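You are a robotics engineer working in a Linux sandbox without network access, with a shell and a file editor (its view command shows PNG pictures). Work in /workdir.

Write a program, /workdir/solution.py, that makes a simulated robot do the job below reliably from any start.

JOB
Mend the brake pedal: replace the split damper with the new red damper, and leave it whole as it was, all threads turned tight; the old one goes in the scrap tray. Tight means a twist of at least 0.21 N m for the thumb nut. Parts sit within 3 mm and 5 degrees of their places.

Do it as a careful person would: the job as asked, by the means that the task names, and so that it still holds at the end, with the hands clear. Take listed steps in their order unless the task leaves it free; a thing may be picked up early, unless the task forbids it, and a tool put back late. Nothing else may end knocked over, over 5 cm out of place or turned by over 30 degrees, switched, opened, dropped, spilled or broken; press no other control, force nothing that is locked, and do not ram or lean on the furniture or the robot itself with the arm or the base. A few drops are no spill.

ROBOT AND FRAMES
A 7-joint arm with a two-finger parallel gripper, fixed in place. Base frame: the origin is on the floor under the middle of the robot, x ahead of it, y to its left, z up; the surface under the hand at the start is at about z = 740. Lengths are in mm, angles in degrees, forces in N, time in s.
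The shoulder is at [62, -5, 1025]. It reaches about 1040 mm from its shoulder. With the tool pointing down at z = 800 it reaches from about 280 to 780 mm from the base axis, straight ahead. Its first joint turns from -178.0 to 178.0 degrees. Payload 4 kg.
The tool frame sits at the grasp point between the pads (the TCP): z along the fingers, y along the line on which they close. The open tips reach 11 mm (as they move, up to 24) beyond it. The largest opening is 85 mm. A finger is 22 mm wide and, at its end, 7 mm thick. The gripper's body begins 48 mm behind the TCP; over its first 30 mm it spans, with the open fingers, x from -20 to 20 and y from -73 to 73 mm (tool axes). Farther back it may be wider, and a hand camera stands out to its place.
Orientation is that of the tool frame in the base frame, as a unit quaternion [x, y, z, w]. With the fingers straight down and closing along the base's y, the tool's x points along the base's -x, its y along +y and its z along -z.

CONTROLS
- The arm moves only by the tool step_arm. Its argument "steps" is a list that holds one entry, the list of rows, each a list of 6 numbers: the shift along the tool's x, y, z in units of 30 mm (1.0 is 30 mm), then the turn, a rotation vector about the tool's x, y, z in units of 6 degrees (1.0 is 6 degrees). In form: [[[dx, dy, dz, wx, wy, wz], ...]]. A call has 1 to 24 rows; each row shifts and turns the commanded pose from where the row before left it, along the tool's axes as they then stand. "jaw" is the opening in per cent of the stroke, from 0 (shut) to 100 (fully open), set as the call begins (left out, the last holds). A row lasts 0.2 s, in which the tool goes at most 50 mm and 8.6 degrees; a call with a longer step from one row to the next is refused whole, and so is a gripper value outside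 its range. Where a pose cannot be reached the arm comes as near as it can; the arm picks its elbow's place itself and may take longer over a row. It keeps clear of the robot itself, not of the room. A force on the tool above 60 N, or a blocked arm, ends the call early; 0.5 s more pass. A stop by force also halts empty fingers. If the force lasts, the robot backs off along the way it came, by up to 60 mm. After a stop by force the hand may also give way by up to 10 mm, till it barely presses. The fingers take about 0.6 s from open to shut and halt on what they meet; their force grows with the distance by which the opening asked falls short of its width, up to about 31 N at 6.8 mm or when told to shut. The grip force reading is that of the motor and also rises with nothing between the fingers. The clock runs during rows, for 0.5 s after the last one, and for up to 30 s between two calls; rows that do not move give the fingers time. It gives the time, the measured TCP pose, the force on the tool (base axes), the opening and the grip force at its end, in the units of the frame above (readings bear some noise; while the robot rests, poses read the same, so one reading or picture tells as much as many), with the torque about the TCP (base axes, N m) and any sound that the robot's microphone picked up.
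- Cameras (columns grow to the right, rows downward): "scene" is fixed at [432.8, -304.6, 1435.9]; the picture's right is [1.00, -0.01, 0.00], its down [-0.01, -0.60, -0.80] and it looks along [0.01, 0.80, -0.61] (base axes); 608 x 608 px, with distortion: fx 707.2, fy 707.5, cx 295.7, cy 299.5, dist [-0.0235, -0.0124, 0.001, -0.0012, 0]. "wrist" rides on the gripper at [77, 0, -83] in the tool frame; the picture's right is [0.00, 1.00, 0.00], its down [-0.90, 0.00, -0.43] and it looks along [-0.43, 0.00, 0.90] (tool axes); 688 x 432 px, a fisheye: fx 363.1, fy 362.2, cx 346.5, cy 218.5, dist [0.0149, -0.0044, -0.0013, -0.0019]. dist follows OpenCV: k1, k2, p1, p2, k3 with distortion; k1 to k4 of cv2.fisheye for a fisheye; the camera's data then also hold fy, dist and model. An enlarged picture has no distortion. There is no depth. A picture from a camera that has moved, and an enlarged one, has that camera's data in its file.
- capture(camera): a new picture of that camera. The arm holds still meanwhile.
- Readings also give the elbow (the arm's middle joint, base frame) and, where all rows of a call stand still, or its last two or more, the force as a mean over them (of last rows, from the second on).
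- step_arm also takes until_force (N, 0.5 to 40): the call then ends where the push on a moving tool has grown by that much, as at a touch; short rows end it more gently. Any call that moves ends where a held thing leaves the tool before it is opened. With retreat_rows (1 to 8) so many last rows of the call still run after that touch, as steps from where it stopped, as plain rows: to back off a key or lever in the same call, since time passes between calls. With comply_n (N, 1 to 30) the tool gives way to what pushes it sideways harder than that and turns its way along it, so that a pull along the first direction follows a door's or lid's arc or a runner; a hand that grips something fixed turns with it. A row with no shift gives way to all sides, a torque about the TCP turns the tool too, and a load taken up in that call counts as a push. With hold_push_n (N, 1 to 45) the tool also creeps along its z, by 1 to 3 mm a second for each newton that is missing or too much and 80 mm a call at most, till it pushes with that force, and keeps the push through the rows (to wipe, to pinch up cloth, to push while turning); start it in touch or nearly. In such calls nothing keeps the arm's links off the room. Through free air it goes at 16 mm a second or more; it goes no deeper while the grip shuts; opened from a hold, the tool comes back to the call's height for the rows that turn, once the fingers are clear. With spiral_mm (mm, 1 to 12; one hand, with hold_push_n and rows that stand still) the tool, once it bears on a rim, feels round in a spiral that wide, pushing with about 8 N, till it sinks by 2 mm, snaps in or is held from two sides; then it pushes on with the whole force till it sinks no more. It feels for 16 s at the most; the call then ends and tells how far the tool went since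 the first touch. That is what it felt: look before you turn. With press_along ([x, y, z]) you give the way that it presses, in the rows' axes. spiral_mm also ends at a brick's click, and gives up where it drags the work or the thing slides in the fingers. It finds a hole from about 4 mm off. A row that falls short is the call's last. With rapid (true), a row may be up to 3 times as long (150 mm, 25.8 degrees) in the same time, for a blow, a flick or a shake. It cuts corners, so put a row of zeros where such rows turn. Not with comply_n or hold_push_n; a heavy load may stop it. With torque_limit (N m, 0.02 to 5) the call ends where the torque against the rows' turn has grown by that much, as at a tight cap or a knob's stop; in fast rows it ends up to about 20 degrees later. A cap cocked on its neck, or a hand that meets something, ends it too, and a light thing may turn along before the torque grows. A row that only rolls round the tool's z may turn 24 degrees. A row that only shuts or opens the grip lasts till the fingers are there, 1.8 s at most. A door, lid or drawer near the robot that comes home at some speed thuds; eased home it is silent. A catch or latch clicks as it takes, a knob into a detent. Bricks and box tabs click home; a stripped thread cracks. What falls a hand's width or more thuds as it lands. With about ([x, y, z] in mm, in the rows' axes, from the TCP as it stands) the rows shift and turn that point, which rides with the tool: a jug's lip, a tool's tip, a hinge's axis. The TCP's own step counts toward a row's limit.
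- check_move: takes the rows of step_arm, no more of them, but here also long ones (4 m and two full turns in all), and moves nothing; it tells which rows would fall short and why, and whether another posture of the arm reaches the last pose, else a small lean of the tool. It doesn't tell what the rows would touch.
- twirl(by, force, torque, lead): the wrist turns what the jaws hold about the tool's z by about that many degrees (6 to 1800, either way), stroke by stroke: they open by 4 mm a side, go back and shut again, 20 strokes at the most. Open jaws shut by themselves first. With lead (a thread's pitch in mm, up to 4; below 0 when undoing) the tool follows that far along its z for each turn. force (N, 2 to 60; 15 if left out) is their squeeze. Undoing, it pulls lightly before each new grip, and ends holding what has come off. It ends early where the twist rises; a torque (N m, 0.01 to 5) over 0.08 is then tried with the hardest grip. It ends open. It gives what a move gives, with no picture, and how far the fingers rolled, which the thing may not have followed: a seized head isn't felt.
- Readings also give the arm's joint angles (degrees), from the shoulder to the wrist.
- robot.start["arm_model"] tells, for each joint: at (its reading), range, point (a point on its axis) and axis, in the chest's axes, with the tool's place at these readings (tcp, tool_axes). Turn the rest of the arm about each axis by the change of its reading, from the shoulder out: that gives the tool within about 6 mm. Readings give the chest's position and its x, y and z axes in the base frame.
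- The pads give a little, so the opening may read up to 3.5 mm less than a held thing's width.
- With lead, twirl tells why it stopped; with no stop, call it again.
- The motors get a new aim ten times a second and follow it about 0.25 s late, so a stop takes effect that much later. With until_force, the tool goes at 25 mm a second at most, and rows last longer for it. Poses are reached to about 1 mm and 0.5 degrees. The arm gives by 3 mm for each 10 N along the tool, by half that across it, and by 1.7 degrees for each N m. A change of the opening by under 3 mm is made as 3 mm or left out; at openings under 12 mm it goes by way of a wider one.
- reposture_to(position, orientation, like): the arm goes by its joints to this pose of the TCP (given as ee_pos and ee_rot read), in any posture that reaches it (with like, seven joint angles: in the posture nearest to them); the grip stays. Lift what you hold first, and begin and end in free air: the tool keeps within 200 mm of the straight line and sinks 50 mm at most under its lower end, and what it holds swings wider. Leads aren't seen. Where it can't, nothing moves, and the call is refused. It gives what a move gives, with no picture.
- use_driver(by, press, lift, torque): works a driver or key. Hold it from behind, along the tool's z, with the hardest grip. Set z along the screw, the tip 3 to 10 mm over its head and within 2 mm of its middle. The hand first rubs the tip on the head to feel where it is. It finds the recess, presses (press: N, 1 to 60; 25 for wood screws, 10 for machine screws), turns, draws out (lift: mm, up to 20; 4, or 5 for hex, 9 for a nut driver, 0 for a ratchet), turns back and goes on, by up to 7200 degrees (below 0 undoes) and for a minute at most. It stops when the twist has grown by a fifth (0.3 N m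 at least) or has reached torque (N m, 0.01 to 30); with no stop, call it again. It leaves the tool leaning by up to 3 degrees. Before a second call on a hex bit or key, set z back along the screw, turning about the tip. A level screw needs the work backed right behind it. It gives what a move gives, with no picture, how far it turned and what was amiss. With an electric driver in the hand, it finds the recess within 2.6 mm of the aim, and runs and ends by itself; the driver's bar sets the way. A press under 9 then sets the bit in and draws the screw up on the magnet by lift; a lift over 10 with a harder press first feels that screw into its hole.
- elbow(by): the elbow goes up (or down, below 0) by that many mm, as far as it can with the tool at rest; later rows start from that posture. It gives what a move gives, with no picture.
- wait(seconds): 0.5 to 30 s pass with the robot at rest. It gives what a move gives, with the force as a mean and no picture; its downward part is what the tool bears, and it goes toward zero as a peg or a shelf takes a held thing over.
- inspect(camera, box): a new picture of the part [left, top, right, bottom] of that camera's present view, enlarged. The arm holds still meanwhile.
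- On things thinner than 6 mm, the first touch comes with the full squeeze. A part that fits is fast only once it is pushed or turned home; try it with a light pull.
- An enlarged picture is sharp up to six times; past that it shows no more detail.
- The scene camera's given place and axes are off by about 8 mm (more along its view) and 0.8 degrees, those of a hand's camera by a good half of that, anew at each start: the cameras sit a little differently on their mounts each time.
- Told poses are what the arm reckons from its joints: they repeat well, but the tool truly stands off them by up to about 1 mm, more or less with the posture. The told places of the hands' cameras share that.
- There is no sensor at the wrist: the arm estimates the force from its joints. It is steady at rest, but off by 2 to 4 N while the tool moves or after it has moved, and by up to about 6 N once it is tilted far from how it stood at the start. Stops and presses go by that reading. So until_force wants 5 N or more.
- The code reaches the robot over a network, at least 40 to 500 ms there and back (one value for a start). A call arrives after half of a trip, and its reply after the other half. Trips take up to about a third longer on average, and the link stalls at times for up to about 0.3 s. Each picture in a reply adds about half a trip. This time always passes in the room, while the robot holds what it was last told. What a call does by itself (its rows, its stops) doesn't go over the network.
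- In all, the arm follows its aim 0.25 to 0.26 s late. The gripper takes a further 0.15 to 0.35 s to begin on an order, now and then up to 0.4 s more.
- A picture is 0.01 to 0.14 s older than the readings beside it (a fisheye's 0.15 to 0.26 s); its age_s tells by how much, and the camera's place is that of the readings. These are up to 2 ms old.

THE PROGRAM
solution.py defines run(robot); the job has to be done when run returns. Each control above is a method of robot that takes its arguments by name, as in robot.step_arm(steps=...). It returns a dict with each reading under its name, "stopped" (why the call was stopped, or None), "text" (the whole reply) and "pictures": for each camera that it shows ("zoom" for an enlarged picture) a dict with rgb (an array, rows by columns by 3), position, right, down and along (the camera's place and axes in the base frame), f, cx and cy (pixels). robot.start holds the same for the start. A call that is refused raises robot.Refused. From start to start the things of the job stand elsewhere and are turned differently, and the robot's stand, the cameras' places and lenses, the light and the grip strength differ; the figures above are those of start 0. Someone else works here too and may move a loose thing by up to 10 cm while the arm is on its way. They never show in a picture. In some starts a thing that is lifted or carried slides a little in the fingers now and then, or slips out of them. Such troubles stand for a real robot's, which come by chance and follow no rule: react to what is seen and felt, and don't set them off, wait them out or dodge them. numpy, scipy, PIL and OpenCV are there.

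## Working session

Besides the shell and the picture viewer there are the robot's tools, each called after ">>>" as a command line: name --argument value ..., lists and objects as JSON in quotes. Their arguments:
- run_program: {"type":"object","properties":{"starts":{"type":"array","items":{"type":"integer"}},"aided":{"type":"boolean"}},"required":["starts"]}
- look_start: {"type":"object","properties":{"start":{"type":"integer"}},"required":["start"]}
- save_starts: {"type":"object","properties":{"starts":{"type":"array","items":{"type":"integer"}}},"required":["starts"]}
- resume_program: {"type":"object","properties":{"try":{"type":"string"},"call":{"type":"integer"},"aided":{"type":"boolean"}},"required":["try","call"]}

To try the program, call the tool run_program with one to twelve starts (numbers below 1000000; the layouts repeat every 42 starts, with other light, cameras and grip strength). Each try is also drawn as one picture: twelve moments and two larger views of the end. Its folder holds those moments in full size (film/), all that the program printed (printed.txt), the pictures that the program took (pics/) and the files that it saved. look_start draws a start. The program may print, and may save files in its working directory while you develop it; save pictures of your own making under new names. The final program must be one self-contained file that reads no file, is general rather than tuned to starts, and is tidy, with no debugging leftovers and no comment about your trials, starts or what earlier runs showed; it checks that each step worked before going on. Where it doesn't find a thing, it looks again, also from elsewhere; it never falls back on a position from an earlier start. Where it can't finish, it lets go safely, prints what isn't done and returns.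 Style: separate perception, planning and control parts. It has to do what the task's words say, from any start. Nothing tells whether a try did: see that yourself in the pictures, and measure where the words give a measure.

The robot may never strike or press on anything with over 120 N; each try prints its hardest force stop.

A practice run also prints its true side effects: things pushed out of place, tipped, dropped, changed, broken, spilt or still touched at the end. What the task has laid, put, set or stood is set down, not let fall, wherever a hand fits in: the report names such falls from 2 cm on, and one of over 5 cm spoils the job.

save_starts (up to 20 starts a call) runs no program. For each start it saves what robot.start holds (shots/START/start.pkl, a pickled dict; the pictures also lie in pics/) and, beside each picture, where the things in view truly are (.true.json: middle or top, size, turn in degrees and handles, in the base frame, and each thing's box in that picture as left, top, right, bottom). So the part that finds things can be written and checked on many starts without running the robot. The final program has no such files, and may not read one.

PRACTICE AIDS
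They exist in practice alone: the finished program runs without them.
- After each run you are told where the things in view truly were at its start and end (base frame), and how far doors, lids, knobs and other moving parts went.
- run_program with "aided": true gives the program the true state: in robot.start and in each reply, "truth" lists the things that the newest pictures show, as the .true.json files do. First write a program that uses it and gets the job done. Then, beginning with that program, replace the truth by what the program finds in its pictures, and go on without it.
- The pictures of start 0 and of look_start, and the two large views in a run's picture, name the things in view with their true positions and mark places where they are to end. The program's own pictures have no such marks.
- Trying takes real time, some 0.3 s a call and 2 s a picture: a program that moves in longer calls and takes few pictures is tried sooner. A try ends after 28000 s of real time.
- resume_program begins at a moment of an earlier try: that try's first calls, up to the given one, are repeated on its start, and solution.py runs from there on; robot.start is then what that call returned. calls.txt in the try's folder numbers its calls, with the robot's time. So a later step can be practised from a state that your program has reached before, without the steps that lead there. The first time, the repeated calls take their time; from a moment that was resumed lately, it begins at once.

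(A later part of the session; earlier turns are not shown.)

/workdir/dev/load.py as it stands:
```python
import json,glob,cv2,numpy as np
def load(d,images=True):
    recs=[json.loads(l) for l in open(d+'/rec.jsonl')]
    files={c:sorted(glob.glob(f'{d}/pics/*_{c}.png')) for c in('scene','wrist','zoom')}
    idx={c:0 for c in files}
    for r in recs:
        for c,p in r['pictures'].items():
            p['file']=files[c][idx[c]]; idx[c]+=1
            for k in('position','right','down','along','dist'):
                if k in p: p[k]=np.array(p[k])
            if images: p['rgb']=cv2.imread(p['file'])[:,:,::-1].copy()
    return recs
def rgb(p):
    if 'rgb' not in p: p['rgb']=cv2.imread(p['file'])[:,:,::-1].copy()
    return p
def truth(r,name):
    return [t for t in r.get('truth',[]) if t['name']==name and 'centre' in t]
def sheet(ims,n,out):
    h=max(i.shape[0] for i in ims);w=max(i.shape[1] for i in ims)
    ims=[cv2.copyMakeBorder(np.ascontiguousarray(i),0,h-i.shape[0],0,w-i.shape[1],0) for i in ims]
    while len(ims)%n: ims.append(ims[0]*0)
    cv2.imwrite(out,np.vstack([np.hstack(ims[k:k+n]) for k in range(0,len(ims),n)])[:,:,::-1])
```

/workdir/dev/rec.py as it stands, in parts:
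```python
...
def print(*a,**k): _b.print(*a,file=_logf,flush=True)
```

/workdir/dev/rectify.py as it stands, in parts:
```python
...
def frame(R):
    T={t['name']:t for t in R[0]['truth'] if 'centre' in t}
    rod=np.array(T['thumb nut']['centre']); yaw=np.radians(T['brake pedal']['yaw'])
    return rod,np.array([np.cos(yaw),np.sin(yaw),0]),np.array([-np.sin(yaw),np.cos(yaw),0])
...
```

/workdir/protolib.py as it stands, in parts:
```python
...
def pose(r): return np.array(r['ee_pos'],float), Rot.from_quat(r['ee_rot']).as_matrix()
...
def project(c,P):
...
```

View /workdir/view/a.png

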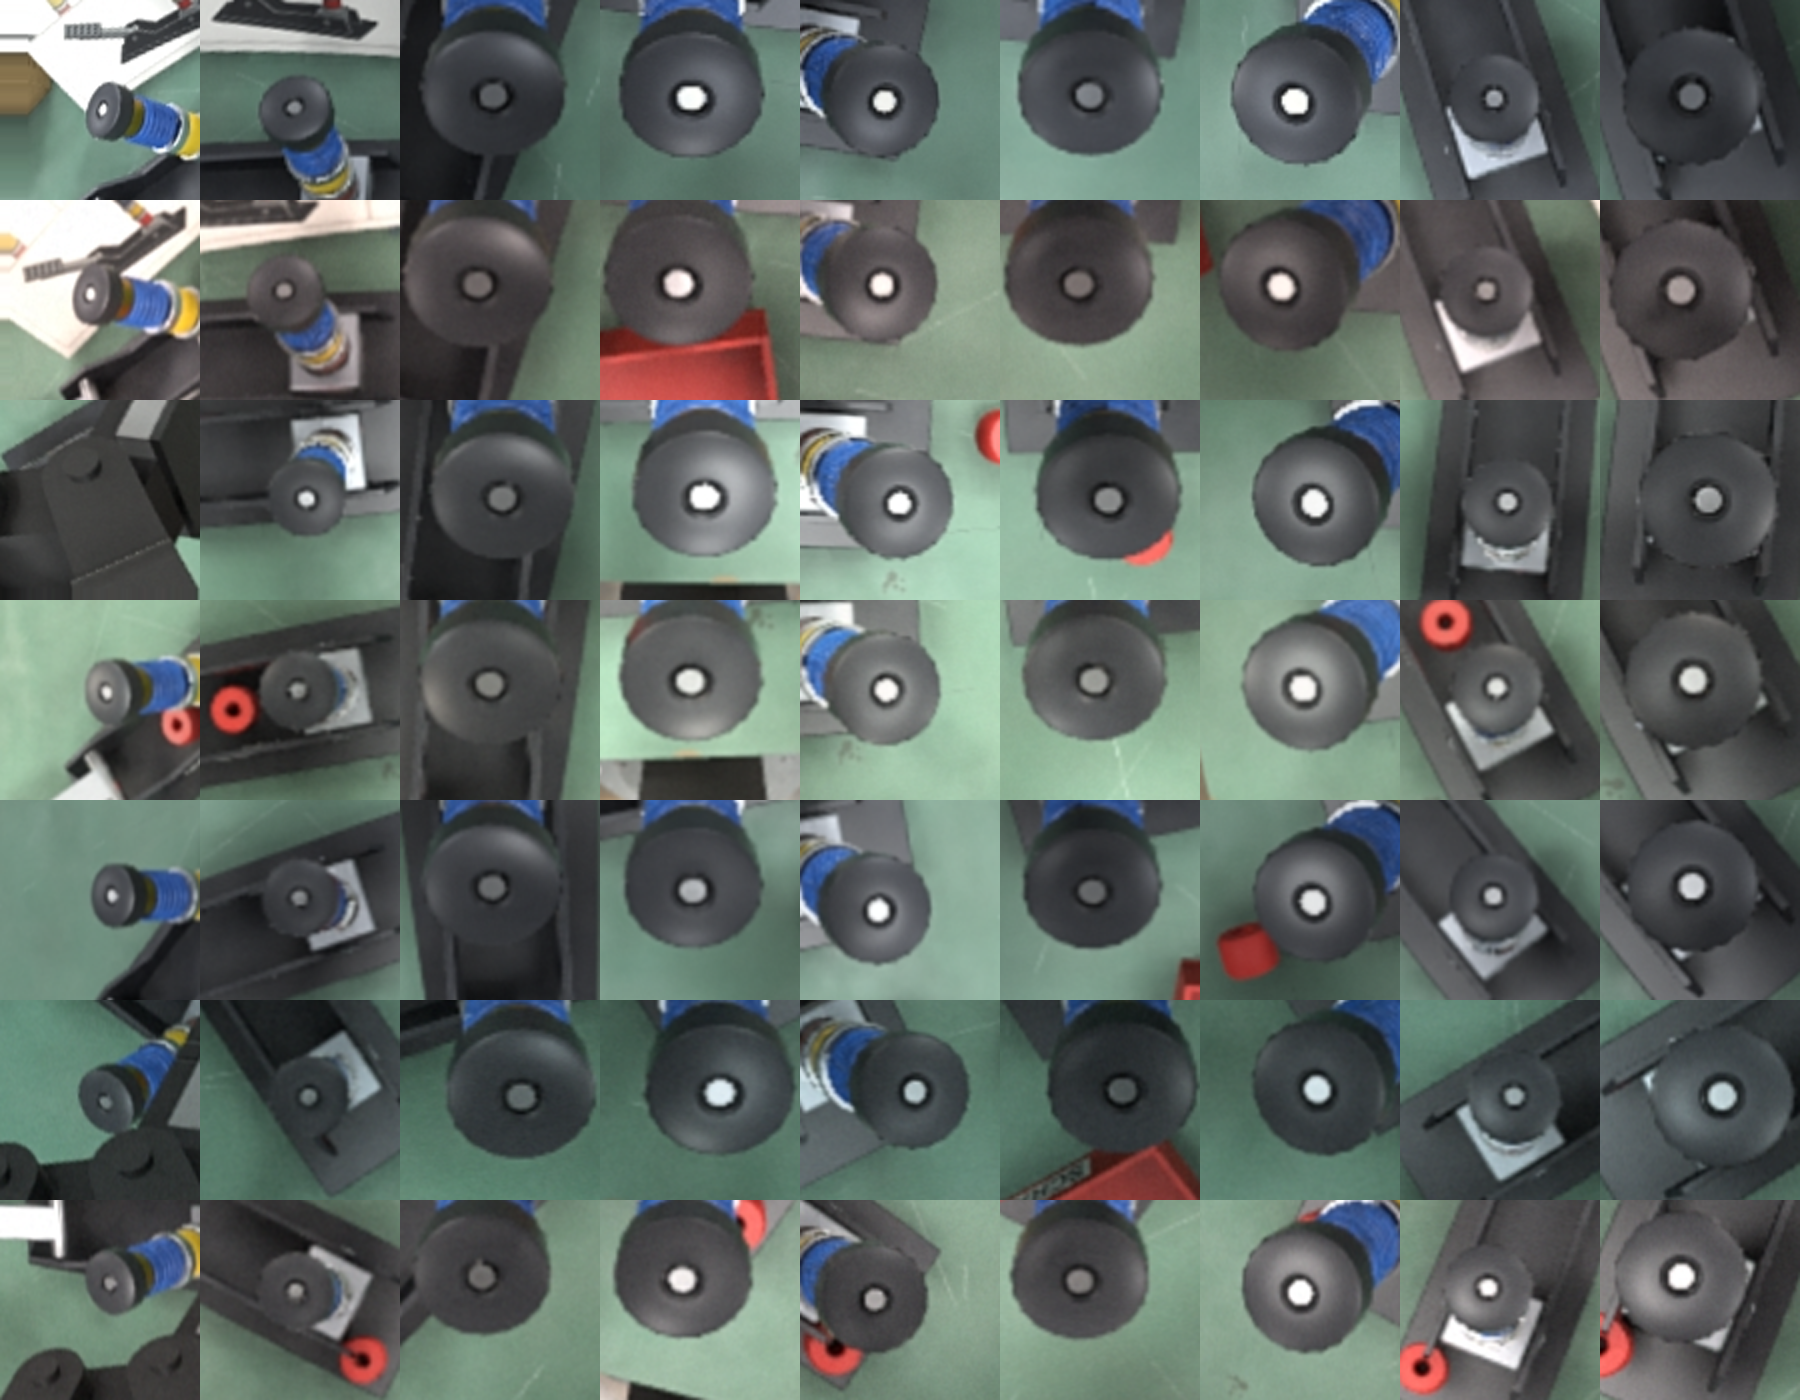

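```bash
cd /workdir; python - <<'E'
import pickle,glob,sys
sys.path.insert(0,'dev')
from load import *
fs=sorted(glob.glob('runs/008_start8/snap_*.pkl'))
r=pickle.load(open(fs[40],'rb')); print(r.keys())
ims=[]
for f in fs:
    if any(k in f for k in('near','picked','aim','nutheld','overrod')) and '02' not in f.split('snap_')[1][:2]:
        r=pickle.load(open(f,'rb')); im=r['pictures']['wrist']['rgb'][190:400,240:450].copy(); cv2.putText(im,f.split('snap_')[1][:-4],(2,12),0,.45,(255,255,0),1); ims.append(im)
sheet(ims,7,'view/b.png')
E
```

```text
dict_keys(['stopped', 'text', 'taken', 'truth', 'pictures', 'label'])
```

View /workdir/view/b.png

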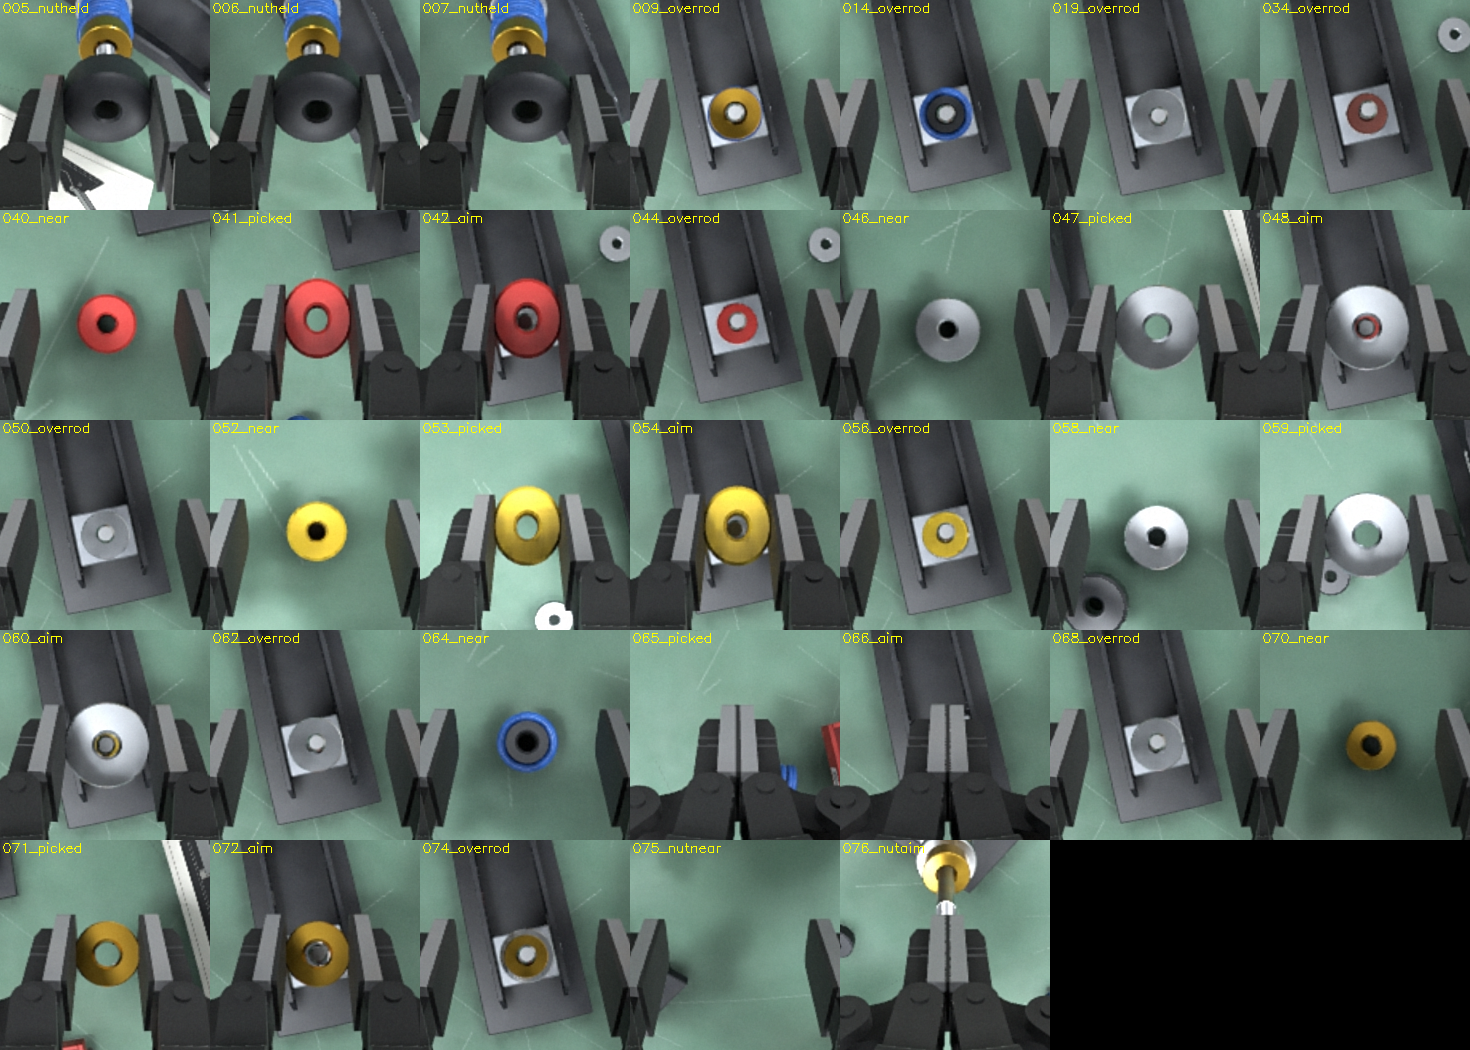

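```bash
cd /workdir; cat > /tmp/s.py <<'E'
import sys,pickle,glob; sys.path.insert(0,'dev'); sys.path.insert(0,'.')
from rectify import *
from collections import defaultdict
S=defaultdict(list); TB=[]
def chroma(rgb):
    L=np.log(cv2.GaussianBlur(rgb.astype(np.float32),(0,0),0.8)+6)
    c=np.dstack([L[...,0]-L[...,1],L[...,2]-L[...,1],L[...,1]])
    g=(c[...,0]<-0.12)&(c[...,1]<0.0)&(c[...,1]>c[...,0]-0.1)&(c[...,2]>4.0)
    t=np.median(c[g],axis=0); TB.append(np.r_[t,g.mean()])
    return c-t
def samp(c,p,P,name):
    uv=np.round(project(p,P)).astype(int); ok=(uv[:,0]>2)&(uv[:,0]<685)&(uv[:,1]>2)&(uv[:,1]<(250 if name not in 'X' and not name.endswith('*') else 400))
    if ok.sum()>2: S[name].append(np.median(c[uv[ok,1],uv[ok,0]],axis=0))
th=np.linspace(0,2*np.pi,16,endpoint=False); circ=np.c_[np.cos(th),np.sin(th),0*th]
for d in sorted(glob.glob('runs/015_start*'))+['runs/014_start5']:
    R=load(d); rod,ex,ey=frame(R); T={t['name']:t for t in R[0]['truth'] if 'centre' in t}; tray=np.array([t for t in R[0]['truth'] if 'top' in t][0]['top'])
    n0=len(TB)
    for r in R:
        if r['call']!='capture': continue
        p=r['pictures']['wrist']; c=chroma(p['rgb']); o=np.r_[rod[:2],0]
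        samp(c,p,np.array(T['red damper']['centre'])+[0,0,10]+9*circ,'red'); samp(c,p,tray+25*circ,'tray')
        samp(c,p,o+[0,0,749]+np.outer(np.linspace(-120,-90,8),ex),'channel'); samp(c,p,o+[0,0,749]+np.outer(np.linspace(-180,-60,8),ex)+36*ey,'base'); samp(c,p,o+[0,0,902]+10*circ,'nut')
        samp(c,p,o+[0,0,825]-185*ex+3*circ,'lever')
        for k in(-1,1): samp(c,p,o+[0,0,740]-80*ex+k*58*ey+3*circ,'tablenear')
        v=p['position']-np.r_[rod[:2],840]; ob=np.hypot(*v[:2])/v[2]; v[2]=0; v/=np.linalg.norm(v)
        if ob>0.45:
            for n,z,rr in(('split',794,13.7),('yellow',823,13.7),('spring',860,13.7),('spacerside',839,15.7)): samp(c,p,o+[0,0,z]+rr*v+1*circ,n)
    print(d,np.round(np.median(TB[n0:],axis=0),2),np.round(np.ptp(TB[n0:],axis=0),2))
for f in sorted(glob.glob('runs/008_start8/snap_*')):
    if any(k in f for k in('near','far','parked')):
        r=pickle.load(open(f,'rb')); p=r['pictures']['wrist']; c=chroma(p['rgb'])
        for t in r['truth']:
            if 'centre' in t and t['centre'][2]<762 and t['size'][0]<40:
                P=np.r_[t['centre'][:2],t['foot_top_z'][1]]; u,v=project(p,P)[0]
                if v<250 or (abs(u-347)<35 and v<360): samp(c,p,P+circ*t['size'][0]*(0.42 if 'spring' in t['name'] else .33),t['name']+'*')
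for k,v in S.items():
    v=np.array(v); q=np.percentile(v,[3,50,97],axis=0)
    print(f'{k:16s} n={len(v):3d}',' | '.join(' '.join(f'{x:5.2f}' for x in q[:,i]) for i in range(3)))
E
python /tmp/s.py
```

```text
runs/015_start0 [-0.25 -0.1   5.02  0.53] [0.02 0.01 0.32 0.35]
runs/015_start10 [-0.22 -0.13  5.    0.45] [0.01 0.01 0.2  0.22]
runs/015_start13 [-0.26 -0.14  5.08  0.5 ] [0.02 0.01 0.18 0.21]
runs/015_start15 [-0.21 -0.13  5.14  0.43] [0.03 0.02 0.31 0.19]
runs/015_start20 [-0.2  -0.16  5.19  0.45] [0.   0.   0.34 0.27]
runs/015_start25 [-0.22 -0.11  5.03  0.49] [0.01 0.01 0.2  0.24]
runs/015_start3 [-0.21 -0.15  5.11  0.59] [0.   0.01 0.15 0.08]
runs/015_start30 [-0.28 -0.1   5.36  0.3 ] [0. 0. 0. 0.]
runs/015_start37 [-0.23 -0.12  5.09  0.52] [0.02 0.   0.13 0.08]
runs/015_start38 [-0.31 -0.14  4.9   0.46] [0.02 0.01 0.21 0.21]
runs/015_start9 [-0.14 -0.14  5.13  0.31] [0.02 0.01 0.23 0.27]
runs/014_start5 [-0.18 -0.14  5.11  0.43] [0.01 0.01 0.32 0.21]
red              n= 44  0.20  1.05  1.23 |  0.02  0.06  0.14 | -0.89 -0.53 -0.13
tray             n= 47  0.92  1.10  1.18 |  0.04  0.06  0.09 | -0.89 -0.58 -0.35
channel          n= 80  0.15  0.20  0.22 |  0.14  0.15  0.18 | -1.54 -0.93 -0.42
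base             n= 88  0.13  0.20  0.22 |  0.11  0.15  0.17 | -1.44 -0.98 -0.51
nut              n= 77  0.13  0.20  0.21 |  0.10  0.16  0.17 | -0.93 -0.67 -0.20
tablenear        n=181 -0.04 -0.00  0.05 | -0.02 -0.00  0.04 | -0.61 -0.20 -0.01
split            n= 21  0.16  0.65  0.73 | -0.02  0.01  0.16 | -1.17 -0.86 -0.16
yellow           n= 21  0.13  0.35  0.40 | -1.15 -0.91  0.13 | -0.40 -0.17  0.07
spring           n= 18 -0.26 -0.18 -0.01 |  0.48  0.64  0.68 | -0.81 -0.59 -0.37
spacerside       n= 19 -0.18  0.12  0.37 | -1.02  0.17  0.61 | -0.75 -0.27  0.05
lever            n= 56  0.06  0.19  0.21 |  0.05  0.15  0.17 | -0.12  0.29  0.50
```

```bash
cd /workdir
cat > src/a_head.py <<'E'
"""Mends the brake pedal: the split damper on its rod is replaced by the new red one.

The thumb nut is unscrewed, the rings above the damper are lifted off and parked on bare
table, and the split damper is set down in the scrap tray. The red damper and the rings
then go back on in their order, and the nut is screwed tight.

Lengths are in mm and angles in degrees, in the robot's base frame unless said otherwise.
"""

from dataclasses import dataclass, replace
from functools import cached_property

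import cv2
import numpy as np
from scipy.optimize import least_squares
from scipy.spatial.transform import Rotation


E
cat > src/b_geometry.py <<'E'
# ======================================================================================
# Geometry
# ======================================================================================

UP = np.array([0.0, 0.0, 1.0])


def direction(azimuth):
    """The level unit vector at this azimuth, or one for each of several."""
    angle = np.radians(azimuth)
    return np.stack([np.cos(angle), np.sin(angle), np.zeros_like(angle)], axis=-1)


def azimuth_of(vector):
    return float(np.degrees(np.arctan2(vector[1], vector[0])))


def nearest_turn(angle, reference):
    """The angle, shifted by whole turns to lie nearest to the reference."""
    return reference + (angle - reference + 180.0) % 360.0 - 180.0


def turned(points, angle):
    """The points, turned about the vertical through the origin."""
    return np.asarray(points) @ np.array([direction(angle), direction(angle + 90.0), UP])


def at_height(point, z):
    return np.array([point[0], point[1], z], float)


def level_distance(points, other=(0.0, 0.0)):
    points = np.asarray(points)
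    return np.hypot(points[..., 0] - other[0], points[..., 1] - other[1])


def unit(vectors):
    return vectors / (np.linalg.norm(vectors, axis=-1, keepdims=True) + 1e-12)


def circle(radius, count):
    return radius * direction(np.arange(count) * 360.0 / count)


def lattice(xs, ys, zs):
    """All points with these coordinates."""
    return np.stack(np.meshgrid(xs, ys, zs, indexing="ij"), -1).reshape(-1, 3).astype(float)


def places_around(centre, reach, step):
    """Level lattice points within reach of the centre."""
    ticks = step * np.arange(-(reach // step), reach // step + 1)
    offsets = lattice(ticks, ticks, 0.0)
    return centre + offsets[level_distance(offsets) <= reach]


def tool_axes(heading, tilt):
    """The tool's axes as columns. At tilt 0 the fingers point down and the hand camera
    stands out toward the heading; the tilt swings the fingertips toward the heading."""
    ahead, angle = direction(heading), np.radians(tilt)
    x = ahead * np.cos(angle) + UP * np.sin(angle)
    z = ahead * np.sin(angle) - UP * np.cos(angle)
    return np.column_stack([x, np.cross(z, x), z])


@dataclass(frozen=True, eq=False)
class Pose:
    """A tool pose with level jaws. The swing is the heading, counted from the direction
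    away from the robot; it is not wrapped, so it tells which way round to turn."""
    position: np.ndarray
    swing: float
    tilt: float

    @property
    def heading(self):
        return azimuth_of(self.position) + self.swing

    @cached_property
    def axes(self):
        return tool_axes(self.heading, self.tilt)

    def to_room(self, tool_points):
        return self.position + tool_points @ self.axes.T

    def shifted(self, shift):
        """The same orientation at another position."""
        return pose_at(self.position + shift, self.heading, self.tilt, self.swing)

    def raised(self, by):
        return self.shifted(by * UP)

    def at_height(self, z):
        return self.raised(z - self.position[2])

    def toward(self, other, share):
        """A pose part of the way to the other, on an arc round the robot."""
        def polar(pose):
            return np.array([level_distance(pose.position), azimuth_of(pose.position),
                             pose.position[2], pose.swing, pose.tilt])
        radius, azimuth, z, swing, tilt = polar(self) + share * (polar(other) - polar(self))
        return Pose(radius * direction(azimuth) + z * UP, swing, tilt)


def pose_at(position, heading, tilt, near_swing=0.0):
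    return Pose(position, nearest_turn(heading - azimuth_of(position), near_swing), tilt)


def pose_placing(tool_point, place, heading, tilt):
    """The pose that brings a point given in the tool frame to a place in the room."""
    return pose_at(place - tool_axes(heading, tilt) @ tool_point, heading, tilt)


E
cat > src/c_models.py <<'E'
# ======================================================================================
# Models of the things and of the hand
# ======================================================================================

TABLE_Z = 740.0
PLATE_Z = TABLE_Z + 9.0          # top of the pedal's base plate
SEAT_Z = TABLE_Z + 46.0          # where the lowest ring rests
ROD_TIP_Z = TABLE_Z + 161.0
TRAY_FLOOR_Z = TABLE_Z + 4.0
TRAY_RIM_Z = TABLE_Z + 25.0
TALL_Z = TABLE_Z + 270.0         # height assumed for unknown things on the table
ROD_TIP_RADIUS = 3.1
BORE_RADIUS = 4.5


@dataclass(frozen=True, eq=False)
class Part:
    """One of the rings that belong on the pedal's rod."""
    name: str
    colour: str
    diameter: float
    height: float
    rubber: bool = False

    @property
    def radius(self):
        return self.diameter / 2


SPLIT_DAMPER = Part("split damper", "brown", 27.5, 20.0, rubber=True)
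RED_DAMPER = Part("red damper", "red", 27.5, 20.0, rubber=True)
UPPER_RINGS = (Part("lower spacer", "silver", 31.5, 9.0),
               Part("yellow damper", "yellow", 27.5, 20.0, rubber=True),
               Part("upper spacer", "silver", 31.5, 9.0),
               Part("coil spring", "blue", 27.5, 32.0),
               Part("brass collar", "yellow", 23.8, 12.0))
NUT = Part("thumb nut", "black", 30.8, 14.0)
THREAD_PITCH = 1.25


@dataclass(frozen=True, eq=False)
class Ring:
    """A part at a place."""
    part: Part
    centre: np.ndarray
    axis: np.ndarray

    @property
    def upright(self):
        return abs(self.axis[2]) > 0.7

    @property
    def half_height(self):
        return self.part.height / 2 if self.upright else self.part.radius

    @property
    def foot(self):
        return self.centre - self.half_height * UP

    @property
    def top(self):
        return self.centre + self.half_height * UP

    def block(self):
        if self.upright:
            return Block(self.top, 0.0, 0.0, 0.0, self.part.radius)
        return Block(self.top, azimuth_of(self.axis), self.part.height / 2, self.part.radius)


def standing(part, foot):
    return Ring(part, foot + part.height / 2 * UP, UP)


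@dataclass(frozen=True, eq=False)
class Block:
    """A solid that reaches from its level top down to the table. Its ground plan is a
    rectangle, widened all round by the rounding."""
    top: np.ndarray
    turn: float
    half_length: float
    half_width: float
    rounding: float = 0.0

    def gap_in_plan(self, points):
        beyond = (np.abs(turned(points - self.top, -self.turn)[..., :2])
                  - (self.half_length, self.half_width))
        return (np.linalg.norm(np.maximum(beyond, 0), axis=-1)
                + np.minimum(beyond.max(axis=-1), 0) - self.rounding)

    def gap(self, points):
        return np.maximum(self.gap_in_plan(points), points[..., 2] - self.top[2])


@dataclass(frozen=True, eq=False)
class Placement:
    """Where the pedal or the tray stands: its origin, at z = 0, and its turn."""
    origin: np.ndarray
    turn: float

    def to_room(self, points):
        return self.origin + turned(points, self.turn)

    def block(self, x_from, x_to, y_from, y_to, top_z):
        top = self.to_room([(x_from + x_to) / 2, (y_from + y_to) / 2, top_z])
        return Block(top, self.turn, (x_to - x_from) / 2, (y_to - y_from) / 2)


# Boxes as (x from, x to, y from, y to, top z). The pedal's origin is its rod, and its
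# lever lies toward -x; the tray's origin is its middle.
PEDAL_PLATE = (-196, 60, -44, 44, PLATE_Z)
PEDAL_BOXES = (PEDAL_PLATE,
               (-188, 34, 24, 28, TABLE_Z + 31), (-188, 34, -28, -24, TABLE_Z + 31),
               (-178, -105, 24, 28, TABLE_Z + 56), (-178, -105, -28, -24, TABLE_Z + 56),
               (-18, 18, -24, 24, SEAT_Z), (-152, -132, -24, 24, TABLE_Z + 52),
               (-200, -150, -14, 14, TABLE_Z + 100), (-278, -195, -32, 32, TABLE_Z + 150))
TRAY_BODY = (-65, 65, -55, 55, TRAY_RIM_Z)
TRAY_BOXES = ((-65, 65, -55, 55, TRAY_FLOOR_Z),
              (-65, 65, 49, 55, TRAY_RIM_Z), (-65, 65, -55, -49, TRAY_RIM_Z),
              (59, 65, -55, 55, TRAY_RIM_Z), (-65, -59, -55, 55, TRAY_RIM_Z))

CAMERA_IN_TOOL = np.array([77.0, 0.0, -83.0])
WRIST_IN_TOOL = np.array([0.0, 0.0, -309.5])
PAD_HALF_WIDTH = 11.0
FULL_OPENING = 85.0


def fingertip_reach(opening):
    """How far the fingertips reach beyond the TCP; they swing forward as they close."""
    link, pivot_offset, shut_reach = 57.15, 5.0, 24.3
    return shut_reach - link + np.sqrt(link ** 2 - (opening / 2 - pivot_offset) ** 2)


def finger_pieces(opening):
    """Surface points of the fingers' convex pieces, in the tool frame."""
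    inner, tip = opening / 2, fingertip_reach(opening)
    sections = ((PAD_HALF_WIDTH, [(inner, tip), (inner + 7, tip), (inner + 9, tip - 18),
                                  (inner + 17, tip - 37), (inner, tip - 37)]),
                (15.0, [(inner + 2, tip - 37), (inner + 18, tip - 37), (inner + 32, tip - 47),
                        (inner + 32, tip - 56), (inner + 2, tip - 56)]),
                (20.0, [(inner, tip - 48), (inner + 16, tip - 48), (inner + 32, tip - 58),
                        (70, -76), (40, -95), (0, -95), (0, -50)]))
    pieces = []
    for half_width, corners in sections:
        edge = np.concatenate([np.linspace(a, b, 5, endpoint=False)
                               for a, b in zip(corners, corners[1:] + corners[:1])])
        for side in (-1, 1):
            pieces.append(np.array([(x, side * y, z) for y, z in edge
                                    for x in np.linspace(-half_width, half_width, 5)]))
    return pieces


def hand_points(opening):
    """Surface points of the fingers, the hand's body, its cameras and the wrist."""
    wrist = [circle(45.0, 12) + z * UP for z in np.arange(-100.0, -360.0, -25.0)]
    camera = lattice((55, 80, 102), (-20, 0, 20), (-82, -118))
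    sensor = lattice((40, 80), (-45, 0, 45), (-140, -170))
    plug = lattice((-54, -31), (-17, 17), (-84, -121))
    return np.concatenate(finger_pieces(opening) + wrist + [camera, sensor, plug])


E
cat > src/d_perception.py <<'E'
# ======================================================================================
# Perception
# ======================================================================================

def ramp(values, zero_at, one_at):
    return np.clip((values - zero_at) / (one_at - zero_at), 0.0, 1.0)


def neutral(red, blue):
    return ramp(np.hypot(red - 0.2, blue - 0.15), 0.19, 0.11)


# How much a tone is like each colour. A tone is log(R/G), log(B/G) and log(G), each
# less the table's value, which takes out the exposure and the colour cast.
COLOURS = {
    "table": lambda red, blue, light: ramp(np.hypot(red, blue), 0.17, 0.09),
    "black": lambda red, blue, light: neutral(red, blue) * ramp(light, -0.1, -0.35),
    "silver": lambda red, blue, light: neutral(red, blue) * ramp(light, -0.5, -0.25),
    "red": lambda red, blue, light: ramp(red, 0.55, 0.8) * ramp(blue, -0.5, -0.25),
    "brown": lambda red, blue, light: (ramp(red, 0.33, 0.48) * ramp(red, 1.0, 0.85)
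                                       * ramp(blue, -0.4, -0.2)),
    "yellow": lambda red, blue, light: ramp(blue, -0.15, -0.4),
    "blue": lambda red, blue, light: ramp(blue - red, 0.15, 0.4),
}


class Camera:
    """The fisheye on the hand. The mount is its true shift and turn from the told pose,
    in the camera's own axes."""

    def __init__(self, data, mount=np.zeros(6)):
        told_axes = np.array([data["right"], data["down"], data["along"]], float)
        self.data = data
        self.eye = np.array(data["position"], float) + mount[:3] @ told_axes
        self.axes = Rotation.from_rotvec(mount[3:], degrees=True).as_matrix() @ told_axes

    def project(self, points):
        data = self.data
        local = (points - self.eye) @ self.axes.T
        off_axis = np.hypot(local[..., 0], local[..., 1]) + 1e-9
        angle = np.minimum(np.arctan2(off_axis, local[..., 2]), 1.35)
        bent = angle * np.polyval([*data["dist"][::-1], 1.0], angle ** 2)
        return (local[..., :2] * (bent / off_axis)[..., None] * (data["f"], data["fy"])
                + (data["cx"], data["cy"]))

    def project_outline(self, points, strokes):
        """Pixels, unit normals and pixel lengths of short strokes through the points."""
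        pixels = self.project(points)
        along = self.project(points + strokes) - pixels
        return pixels, unit(along)[..., ::-1] * (1, -1), np.linalg.norm(along, axis=-1)

    def pixel_size(self, point):
        return np.linalg.norm(point - self.eye) / self.data["f"]


def lookup(image, pixels):
    """The image's values at these pixels, interpolated; zero outside it."""
    flat = pixels.reshape(-1, 2).astype(np.float32)
    padded = np.pad(flat, ((0, 1024 - len(flat) % 1024), (0, 0))).reshape(-1, 1024, 2)
    values = cv2.remap(image, padded, None, cv2.INTER_LINEAR)
    return values.reshape(-1, *image.shape[2:])[:len(flat)].reshape(
        pixels.shape[:-1] + image.shape[2:])


class Picture:
    """A hand camera picture, and which of its pixels give a free view."""

    def __init__(self, data, mount=np.zeros(6)):
        self.camera = Camera(data, mount)
        self.smooth = cv2.GaussianBlur(np.asarray(data["rgb"], np.float32), (0, 0), 0.8)
        self.free = np.zeros(self.smooth.shape[:2], np.float32)
        self.free[2:-2, 2:-2] = 1.0

    @cached_property
    def tones(self):
        red, green, blue = np.moveaxis(np.log(self.smooth + 6.0), -1, 0)
        tones = np.dstack([red - green, blue - green, green])
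        greenish = tones[(np.maximum(red, blue) < green - 0.03) & (green > 4.0)]
        if len(greenish) == 0:
            return tones
        table = np.median(greenish, axis=0)
        nearest = np.argsort(level_distance(greenish, table))[:len(greenish) // 2 + 1]
        return tones - np.median(greenish[nearest], axis=0)

    @cached_property
    def shades(self):
        """The colour channels on a scale on which edges are about equally plain in
        light and in shade."""
        return np.sqrt(self.smooth / 255.0)

    def hide(self, points, margin=4):
        """Leaves out what the convex hull of these points covers."""
        hull = cv2.convexHull(np.round(self.camera.project(points)).astype(np.int32))
        cv2.fillConvexPoly(self.free, hull, 0.0)
        cv2.polylines(self.free, [hull], True, 0.0, 2 * margin)

    def sees(self, points):
        return lookup(self.free, self.camera.project(points)) > 0.99

    def likeness(self, colour, points):
        """How much the points look like that colour, from 0 to 1; 0 where hidden."""
        pixels = self.camera.project(points)
        tones = np.moveaxis(lookup(self.tones, pixels), -1, 0)
        return COLOURS[colour](*tones) * lookup(self.free, pixels)

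    def edge_support(self, points, strokes, span):
        """The share of an outline, or of each of several, that lies within the span
        (pixels) of a change of colour."""
        pixels, normals, lengths = self.camera.project_outline(points, strokes)
        change = np.linalg.norm(lookup(self.shades, pixels + span * normals)
                                - lookup(self.shades, pixels - span * normals), axis=-1)
        support = change / (change + 0.05) * lookup(self.free, pixels)
        return (support * lengths).sum(axis=-1) / lengths.sum(axis=-1)

    def find_edges(self, pixels, normals, reach):
        """How far along each normal the plainest edge lies, and how far to trust it."""
        step = 0.5
        offsets = np.arange(-reach - 1.0, reach + 1.01, step)
        profile = lookup(self.shades, pixels[:, None] + offsets[:, None] * normals[:, None])
        slopes = np.linalg.norm(profile[:, 2:] - profile[:, :-2], axis=-1)
        nearness = 1.0 - 0.4 * (offsets[2:-2] / reach) ** 2
        best = (slopes[:, 1:-1] * nearness).argmax(axis=1) + 1
        before, peak, after = (slopes[np.arange(len(best)), best + k] for k in (-1, 0, 1))
        between = np.clip((after - before) / (2 * (2 * peak - before - after) + 1e-9), -1, 1)
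        trust = peak / (peak + 0.03) * (lookup(self.free, pixels) > 0.99)
        return offsets[best + 1] + step * between, trust


def fit_outline(picture, outline, values, reach):
    """Adjusts the values (in mm or degrees) until outline(values), a pair of points and
    strokes, lies on the picture's edges. They start within reach (pixels) of them."""
    values = np.array(values, float)
    for share in (1.0, 0.6, 0.35):
        points, strokes = outline(values)
        pixels, normals, lengths = picture.camera.project_outline(points, strokes)
        offsets, trust = picture.find_edges(pixels, normals, max(1.5, round(share * reach)))
        trust = trust * lengths / lengths.mean()
        slopes = np.stack([((picture.camera.project(outline(values + 0.01 * nudge)[0])
                             - pixels) * normals).sum(axis=1) / 0.01
                           for nudge in np.eye(len(values))], axis=1)
        trust[np.abs(slopes).max(axis=1) > 20.0] = 0.0      # the point changed rims
        weights = trust
        for _ in range(6):
            normal_matrix = slopes.T @ (weights[:, None] * slopes) + 0.02 * np.eye(len(values))
            change = np.linalg.solve(normal_matrix, slopes.T @ (weights * offsets))
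            weights = trust / (1.0 + ((offsets - slopes @ change) / 0.7) ** 2)
        values += change
    return values


def ring_outline(part, centres, axis, eye, count=32):
    """The silhouette of a part at one centre or at several, as points and strokes."""
    centres = centres[..., None, :]
    across = unit(np.cross(axis, (0.6, 0.0, 0.8) if abs(axis[2]) > 0.7 else UP))
    spokes = circle(1.0, count) @ np.array([across, np.cross(axis, across), axis])
    sight = centres - eye
    near_end = -np.sign(sight @ axis)
    ends = np.where((spokes * sight).sum(axis=-1) > -part.radius, near_end, -near_end)
    rims = centres + part.radius * spokes + ends[..., None] * part.height / 2 * axis
    sides = np.repeat([-1.0, 1.0], 4)[:, None] * unit(np.cross(axis, sight))
    stations = np.tile([-0.36, -0.12, 0.12, 0.36], 2)[:, None] * part.height * axis
    flanks = centres + part.radius * sides + stations
    strokes = np.concatenate([np.cross(axis, spokes) * np.pi * part.diameter / count,
                              np.tile(axis * part.height / 4, (8, 1))])
    return np.concatenate([rims, flanks], axis=-2), strokes


def circle_outline(centres, radius, count=24):
    spokes = circle(radius, count)
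    return centres[..., None, :] + spokes, np.cross(UP, spokes) * 2 * np.pi / count


def box_outline(placement, box, eye):
    """The silhouette of a box that stands on the table, as points and strokes."""
    x_from, x_to, y_from, y_to, top_z = box
    corners = placement.to_room([(x_from, y_from, 0), (x_to, y_from, 0),
                                 (x_to, y_to, 0), (x_from, y_to, 0)])
    points, strokes = [], []
    for start, end in zip(corners, np.roll(corners, -1, axis=0)):
        faces_eye = np.cross(end - start, UP) @ (eye - start) > 0
        shares = np.linspace(0.08, 0.92, 14)[:, None]
        points.append(start + shares * (end - start) + (TABLE_Z if faces_eye else top_z) * UP)
        strokes.append(np.tile((end - start) / 14, (14, 1)))
    return np.concatenate(points), np.concatenate(strokes)


def border(box, margin, z):
    """Points round the ground plan of a box, by the margin outside it."""
    x_from, x_to, y_from, y_to, _ = box
    return np.concatenate([
        lattice(np.linspace(x_from + 15, x_to - 15, 5), (y_from - margin, y_to + margin), z),
        lattice((x_from - margin, x_to + margin), (y_from + 15, y_to - 15), z)])


# Patterns: the colours that points of a thing, in its own frame, should show.
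PEDAL_PATTERN = (("black", border(PEDAL_PLATE, -8, PLATE_Z)),
                 ("table", border(PEDAL_PLATE, 12, TABLE_Z)),
                 ("silver", np.array([(-150 - 10 * k, 0, TABLE_Z + 52 + 8 * k)
                                      for k in range(8)], float)))
TRAY_PATTERN = (("red", border(TRAY_BODY, -7, TRAY_RIM_Z - 8)),
                ("red", lattice((-30, 0, 30), (-25, 25), TRAY_FLOOR_Z)),
                ("table", border(TRAY_BODY, 12, TRAY_RIM_Z - 12)))


def find_box(picture, pattern, box, turns, centre, reach):
    """The placement near the centre that best shows the pattern, fitted to the box's
    edges, with its score from 0 to 1."""
    def scores(origins, turn):
        return np.prod([picture.likeness(colour, origins[:, None] + turned(points, turn))
                        .mean(axis=1) for colour, points in pattern], axis=0) ** (1 / 3)

    def best_of(origins_at, turns):
        options = [(scores(origins_at(turn), turn), turn) for turn in turns]
        values, turn = max(options, key=lambda option: option[0].max())
        return origins_at(turn)[values.argmax()], turn

    middles = places_around(at_height(centre, 0.0), reach, 10.0)
    patches = middles[:, None] + circle(22.0, 6) + PLATE_Z * UP
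    middles = middles[picture.likeness(pattern[0][0], patches).mean(axis=1) > 0.45]
    if len(middles) == 0:
        return None, 0.0
    middle_in_box = np.array([(box[0] + box[1]) / 2, 0.0, 0.0])
    origin, turn = best_of(lambda turn: middles - turned(middle_in_box, turn), turns)
    origin, turn = best_of(lambda _: places_around(origin, 12.0, 3.0),
                           turn + np.arange(-6.0, 6.1, 1.5))

    def placed(values):
        return Placement(at_height(values, 0.0), values[2])

    eye = picture.camera.eye
    placement = placed(fit_outline(picture, lambda values: box_outline(placed(values), box, eye),
                                   [*origin[:2], turn],
                                   7.0 / picture.camera.pixel_size(at_height(origin, TABLE_Z))))
    return placement, float(scores(placement.origin[None], placement.turn)[0])


def find_pedal(picture, centre, reach):
    return find_box(picture, PEDAL_PATTERN, PEDAL_PLATE, np.arange(0, 360, 7.5), centre, reach)


def find_tray(picture, centre, reach):
    return find_box(picture, TRAY_PATTERN, TRAY_BODY, np.arange(0, 180, 10.0), centre, reach)


def find_rod_tip(picture, near, reach):
    """The rod's tip, a light disc in a dark ring, near that place; None if not seen."""
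    places = places_around(at_height(near, ROD_TIP_Z), reach, 0.5)

    def light(radius):
        pixels = picture.camera.project(places[:, None] + circle(radius, 16))
        return lookup(picture.tones, pixels)[..., 2]

    contrast = light(ROD_TIP_RADIUS - 1.0) - light(ROD_TIP_RADIUS + 0.8)
    scores = np.sort(contrast, axis=1)[:, 2:8].mean(axis=1) * picture.sees(places)
    if scores.max() < 0.1:
        return None
    values = fit_outline(
        picture, lambda values: circle_outline(at_height(values, ROD_TIP_Z), ROD_TIP_RADIUS),
        places[scores.argmax(), :2], 1.5)
    return at_height(values, ROD_TIP_Z)


def calibrate_mount(sightings, tip_guess):
    """The camera's mount and the rod tip's place that best explain the tip's pixels.
    The sightings are pairs of a picture's data and a pixel. Also gives the misses."""
    def misses(values):
        tip = at_height(values[6:], ROD_TIP_Z)
        return np.array([Camera(data, values[:6]).project(tip) - pixel
                         for data, pixel in sightings])

    def residuals(values):
        return np.concatenate([misses(values).ravel() / 0.5,
                               values[:6] / (3.0, 3.0, 3.0, 0.4, 0.4, 0.4)])

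    values = least_squares(residuals, [*np.zeros(6), *tip_guess[:2]],
                           loss="soft_l1", f_scale=2.0).x
    return values[:6], at_height(values[6:], ROD_TIP_Z), np.linalg.norm(misses(values), axis=1)


def ring_scores(picture, part, centres, axis, span):
    """How well the part, at each of the centres, explains the picture (0 to 1)."""
    points, strokes = ring_outline(part, centres, axis, picture.camera.eye)
    inside = points + 0.15 * (centres[:, None] - points)
    return (picture.likeness(part.colour, inside).mean(axis=1)
            * picture.edge_support(points, strokes, span))


def find_part(picture, part, feet, step):
    """The part, standing or lying on one of these places (a lattice of that step), with
    its score from 0 to 1."""
    patches = feet[:, None] + circle(0.7 * part.radius, 8) + part.height / 2 * UP
    feet = feet[picture.likeness(part.colour, patches).mean(axis=1) > 0.15]
    if len(feet) == 0:
        return None, 0.0
    span = max(1.5, 0.8 * step / picture.camera.pixel_size(feet.mean(axis=0)))

    def best_with(axis):
        centres = feet + Ring(part, UP, axis).half_height * UP
        scores = ring_scores(picture, part, centres, axis, span)
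        return Ring(part, centres[scores.argmax()], axis), scores.max()

    lying, _ = max((best_with(direction(turn)) for turn in np.arange(0.0, 180.0, 15.0)),
                   key=lambda found: found[1])
    fits = [fit_ring(picture, ring, span + 1.5) for ring in (best_with(UP)[0], lying)]
    return max(((ring, ring_scores(picture, part, ring.centre[None], ring.axis, 1.2)[0])
                for ring in fits), key=lambda found: found[1])


def fit_ring(picture, ring, reach):
    """The ring, shifted and turned at its height to lie on the picture's edges."""
    def moved(values):
        return Ring(ring.part, ring.centre + at_height(values, 0.0), turned(ring.axis, values[2]))

    def outline(values):
        trial = moved(values)
        return ring_outline(ring.part, trial.centre, trial.axis, picture.camera.eye)

    return moved(fit_outline(picture, outline, np.zeros(3), reach))


E
cat > dev/build.py <<'E'
import glob,sys,types
def source(upto='z'):
    return ''.join(open(f).read() for f in sorted(glob.glob('/workdir/src/*.py')) if f.split('/')[-1][0]<=upto)
def module(upto='z'):
    open('/tmp/sol_mod.py','w').write(source(upto)); sys.path.insert(0,'/tmp')
    import importlib; return importlib.import_module('sol_mod')
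if __name__=='__main__':
    s=source().rstrip('\n')+'\n'
    for extra in sys.argv[1:]: s+='\n'+open(extra).read()
    open('/workdir/solution.py','w').write(s); print(len(s.splitlines()),'lines')
E
cat > dev/t_calib.py <<'E'
import sys,glob,time; sys.path.insert(0,'dev')
from load import *; import build
S=build.module('d'); from scipy.spatial.transform import Rotation as Rot
np.set_printoptions(precision=2,suppress=True,linewidth=200)
def pictures(d):
    R=load(d); last=R[0]
    for r in R:
        if 'ee_pos' in r: last=r
        if 'wrist' in r['pictures']:
            r['pose']=(np.array(last['ee_pos']),Rot.from_quat(last['ee_rot']).as_matrix(),last['gripper_width'])
    return R
def pic(r,mount=np.zeros(6),hand=True):
    P=S.Picture(r['pictures']['wrist'],mount); p,A,w=r['pose']
    if hand:
        for q in S.finger_pieces(min(w,85)): P.hide(p+q@A.T)
    return P
if __name__=='__main__':
  for d in sorted(glob.glob('runs/015_start*'))+['runs/014_start5']:
    R=pictures(d); T={t['name']:t for t in R[0]['truth'] if 'centre' in t}; tt=[t for t in R[0]['truth'] if 'top' in t][0]; rod=np.array(T['thumb nut']['centre'])
    print(d)
    for r in R:
        if r.get('label')=='survey' and r['call']=='capture':
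            P=pic(r); t0=time.time(); pl,s=S.find_pedal(P,P.camera.eye,550); t1=time.time(); tr,s2=S.find_tray(P,P.camera.eye,550)
            print('  pedal %.2f'%s,pl and (pl.origin[:2]-rod[:2],round(S.nearest_turn(pl.turn-T['brake pedal']['yaw'],0),1)),'%.1fs'%(t1-t0),' tray %.2f'%s2,tr and (tr.origin[:2]-tt['top'][:2],round((tr.turn-tt['yaw']+90)%180-90,1)))
    sg=[]
    for r in R:
        if r.get('label')=='calib' and r['call']=='capture':
            P=pic(r); tip=S.find_rod_tip(P,rod,12)
            if tip is not None: sg.append((P.camera.data,P.camera.project(tip)))
    if len(sg)>3:
        m,tip,miss=S.calibrate_mount(sg,rod); print('  mount',m,'tip err',tip[:2]-rod[:2],'miss',miss)
E
python dev/t_calib.py
```

```text
runs/015_start0
  pedal 0.56 (array([-45.85,   0.35]), np.float64(-68.1)) 0.3s  tray 0.98 (array([-2.02,  3.91]), np.float64(-1.1))
  pedal 0.90 (array([-3.51,  1.21]), np.float64(0.3)) 0.2s  tray 0.92 (array([-1.14,  8.18]), np.float64(-0.8))
  mount [ 1.76  0.12 -3.65  0.03 -0.08 -0.61] tip err [-0.3  -0.27] miss [0.22 0.29 0.34 0.07 0.11 0.22 0.26]
runs/015_start10
  pedal 0.79 (array([ -0.67, -10.28]), np.float64(-0.2)) 0.3s  tray 0.77 (array([ 3.5 , -2.69]), np.float64(-5.4))
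  pedal 0.86 (array([-1.82, -5.96]), np.float64(-0.5)) 0.2s  tray 0.91 (array([-1.86,  4.78]), np.float64(-0.1))
  mount [ -0.53  -0.27 -10.24  -0.11  -0.03   0.12] tip err [ 0.06 -0.6 ] miss [0.12 0.24 0.14 0.35 2.45 1.2 ]
runs/015_start13
  pedal 0.70 (array([-3.82,  1.66]), np.float64(3.1)) 0.3s  tray 0.85 (array([-6.66, -6.95]), np.float64(0.3))
  pedal 0.89 (array([-2.46, -3.94]), np.float64(-0.2)) 0.2s  tray 0.93 (array([-1.84, -0.8 ]), np.float64(0.4))
  mount [-4.25 -4.17  1.07 -0.08  0.08 -0.49] tip err [0.25 0.53] miss [0.16 0.5  0.23 0.17 0.06]
runs/015_start15
  pedal 0.57 (array([333.02, -71.14]), np.float64(0.3)) 0.2s  tray 1.00 (array([-9.09, -4.09]), np.float64(0.1))
  pedal 0.80 (array([-0.42, -1.57]), np.float64(0.0)) 0.2s  tray 1.00 (array([-1.93, -5.14]), np.float64(-1.2))
  mount [-0.3  -0.19 -3.63 -0.18  0.31 -0.07] tip err [0.74 0.  ] miss [0.47 0.35 0.3  0.12 0.13 0.4  0.23]
runs/015_start20
  pedal 0.82 (array([2.87, 0.1 ]), np.float64(-0.3)) 0.2s  tray 0.99 (array([ 4.92, -3.96]), np.float64(0.6))
  pedal 0.98 (array([2.87, 3.45]), np.float64(-0.2)) 0.1s  tray 0.86 (array([-6.02,  2.9 ]), np.float64(0.3))
  mount [ 2.21  2.13 -4.65  0.32  0.15 -0.15] tip err [0.03 0.62] miss [0.08 0.09 0.14 0.3  0.37 0.11 0.39]
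runs/015_start25
  pedal 0.89 (array([1.47, 0.15]), np.float64(-0.8)) 0.2s  tray 0.95 (array([ 2.82, -4.82]), np.float64(-0.2))
  pedal 0.89 (array([-2.23,  2.84]), np.float64(-0.6)) 0.1s  tray 1.00 (array([-5.93,  2.9 ]), np.float64(-1.3))
  mount [  0.67   1.97 -12.81  -0.36  -0.43   0.13] tip err [ 0.43 -0.21] miss [0.56 0.35 0.7  0.29 0.55 0.06 0.71]
runs/015_start3
  pedal 0.70 (array([-3.03, -5.15]), np.float64(0.2)) 0.1s  tray 0.96 (array([-4.14, -2.12]), np.float64(-2.1))
  pedal 0.91 (array([-2.41, -4.91]), np.float64(0.2)) 0.1s  tray 0.45 (array([-4.4 ,  4.57]), np.float64(-0.5))
  mount [-1.12 -3.53 -2.89 -0.21 -0.01 -0.05] tip err [-1.31  0.15] miss [0.17 0.28 0.07 0.4  0.31]
runs/015_start30
  pedal 0.74 (array([-3.27,  0.28]), np.float64(0.4)) 0.4s  tray 0.42 (array([-37.61, -68.31]), np.float64(36.6))
runs/015_start37
  pedal 0.83 (array([4.91, 0.53]), np.float64(1.0)) 0.2s  tray 0.91 (array([ 6.05, -4.41]), np.float64(1.0))
  pedal 0.54 (array([ 196.35, -193.01]), np.float64(-125.3)) 0.3s  tray 0.85 (array([11.64, -0.86]), np.float64(-0.1))
runs/015_start38
  pedal 0.73 (array([-0.55, -1.12]), np.float64(0.2)) 0.2s  tray 1.00 (array([ 1.03, -7.45]), np.float64(0.4))
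  pedal 0.96 (array([ 3.55, -1.5 ]), np.float64(0.4)) 0.3s  tray 0.96 (array([ 3.1 , -6.12]), np.float64(1.4))
  mount [-4.79  0.89  2.77  0.06  0.   -0.17] tip err [-0.03  0.67] miss [0.42 0.47 0.43 0.32 0.31 0.12 0.29]
runs/015_start9
  pedal 0.73 (array([ 0.69, 12.19]), np.float64(0.3)) 0.3s  tray 0.61 (array([24.05, 49.91]), np.float64(4.3))
  pedal 0.93 (array([-1.93,  9.79]), np.float64(0.4)) 0.2s  tray 0.98 (array([2.2 , 9.24]), np.float64(0.9))
  mount [ 4.1   2.27  1.38  0.24 -0.21 -0.19] tip err [0.16 0.07] miss [0.11 0.18 0.21 0.41 0.27 0.24 0.81]
runs/014_start5
  pedal 0.74 (array([5.48, 3.09]), np.float64(-0.1)) 0.3s  tray 1.00 (array([-0.02,  2.53]), np.float64(-2.3))
  pedal 0.87 (array([-0.08,  4.86]), np.float64(0.1)) 0.2s  tray 0.96 (array([-8.99,  0.65]), np.float64(-0.7))
  mount [  4.85   3.45 -11.23   0.05   0.12   0.13] tip err [ 0.43 -0.34] miss [0.3  0.34 0.46 0.05 0.18 0.31 0.19]
```

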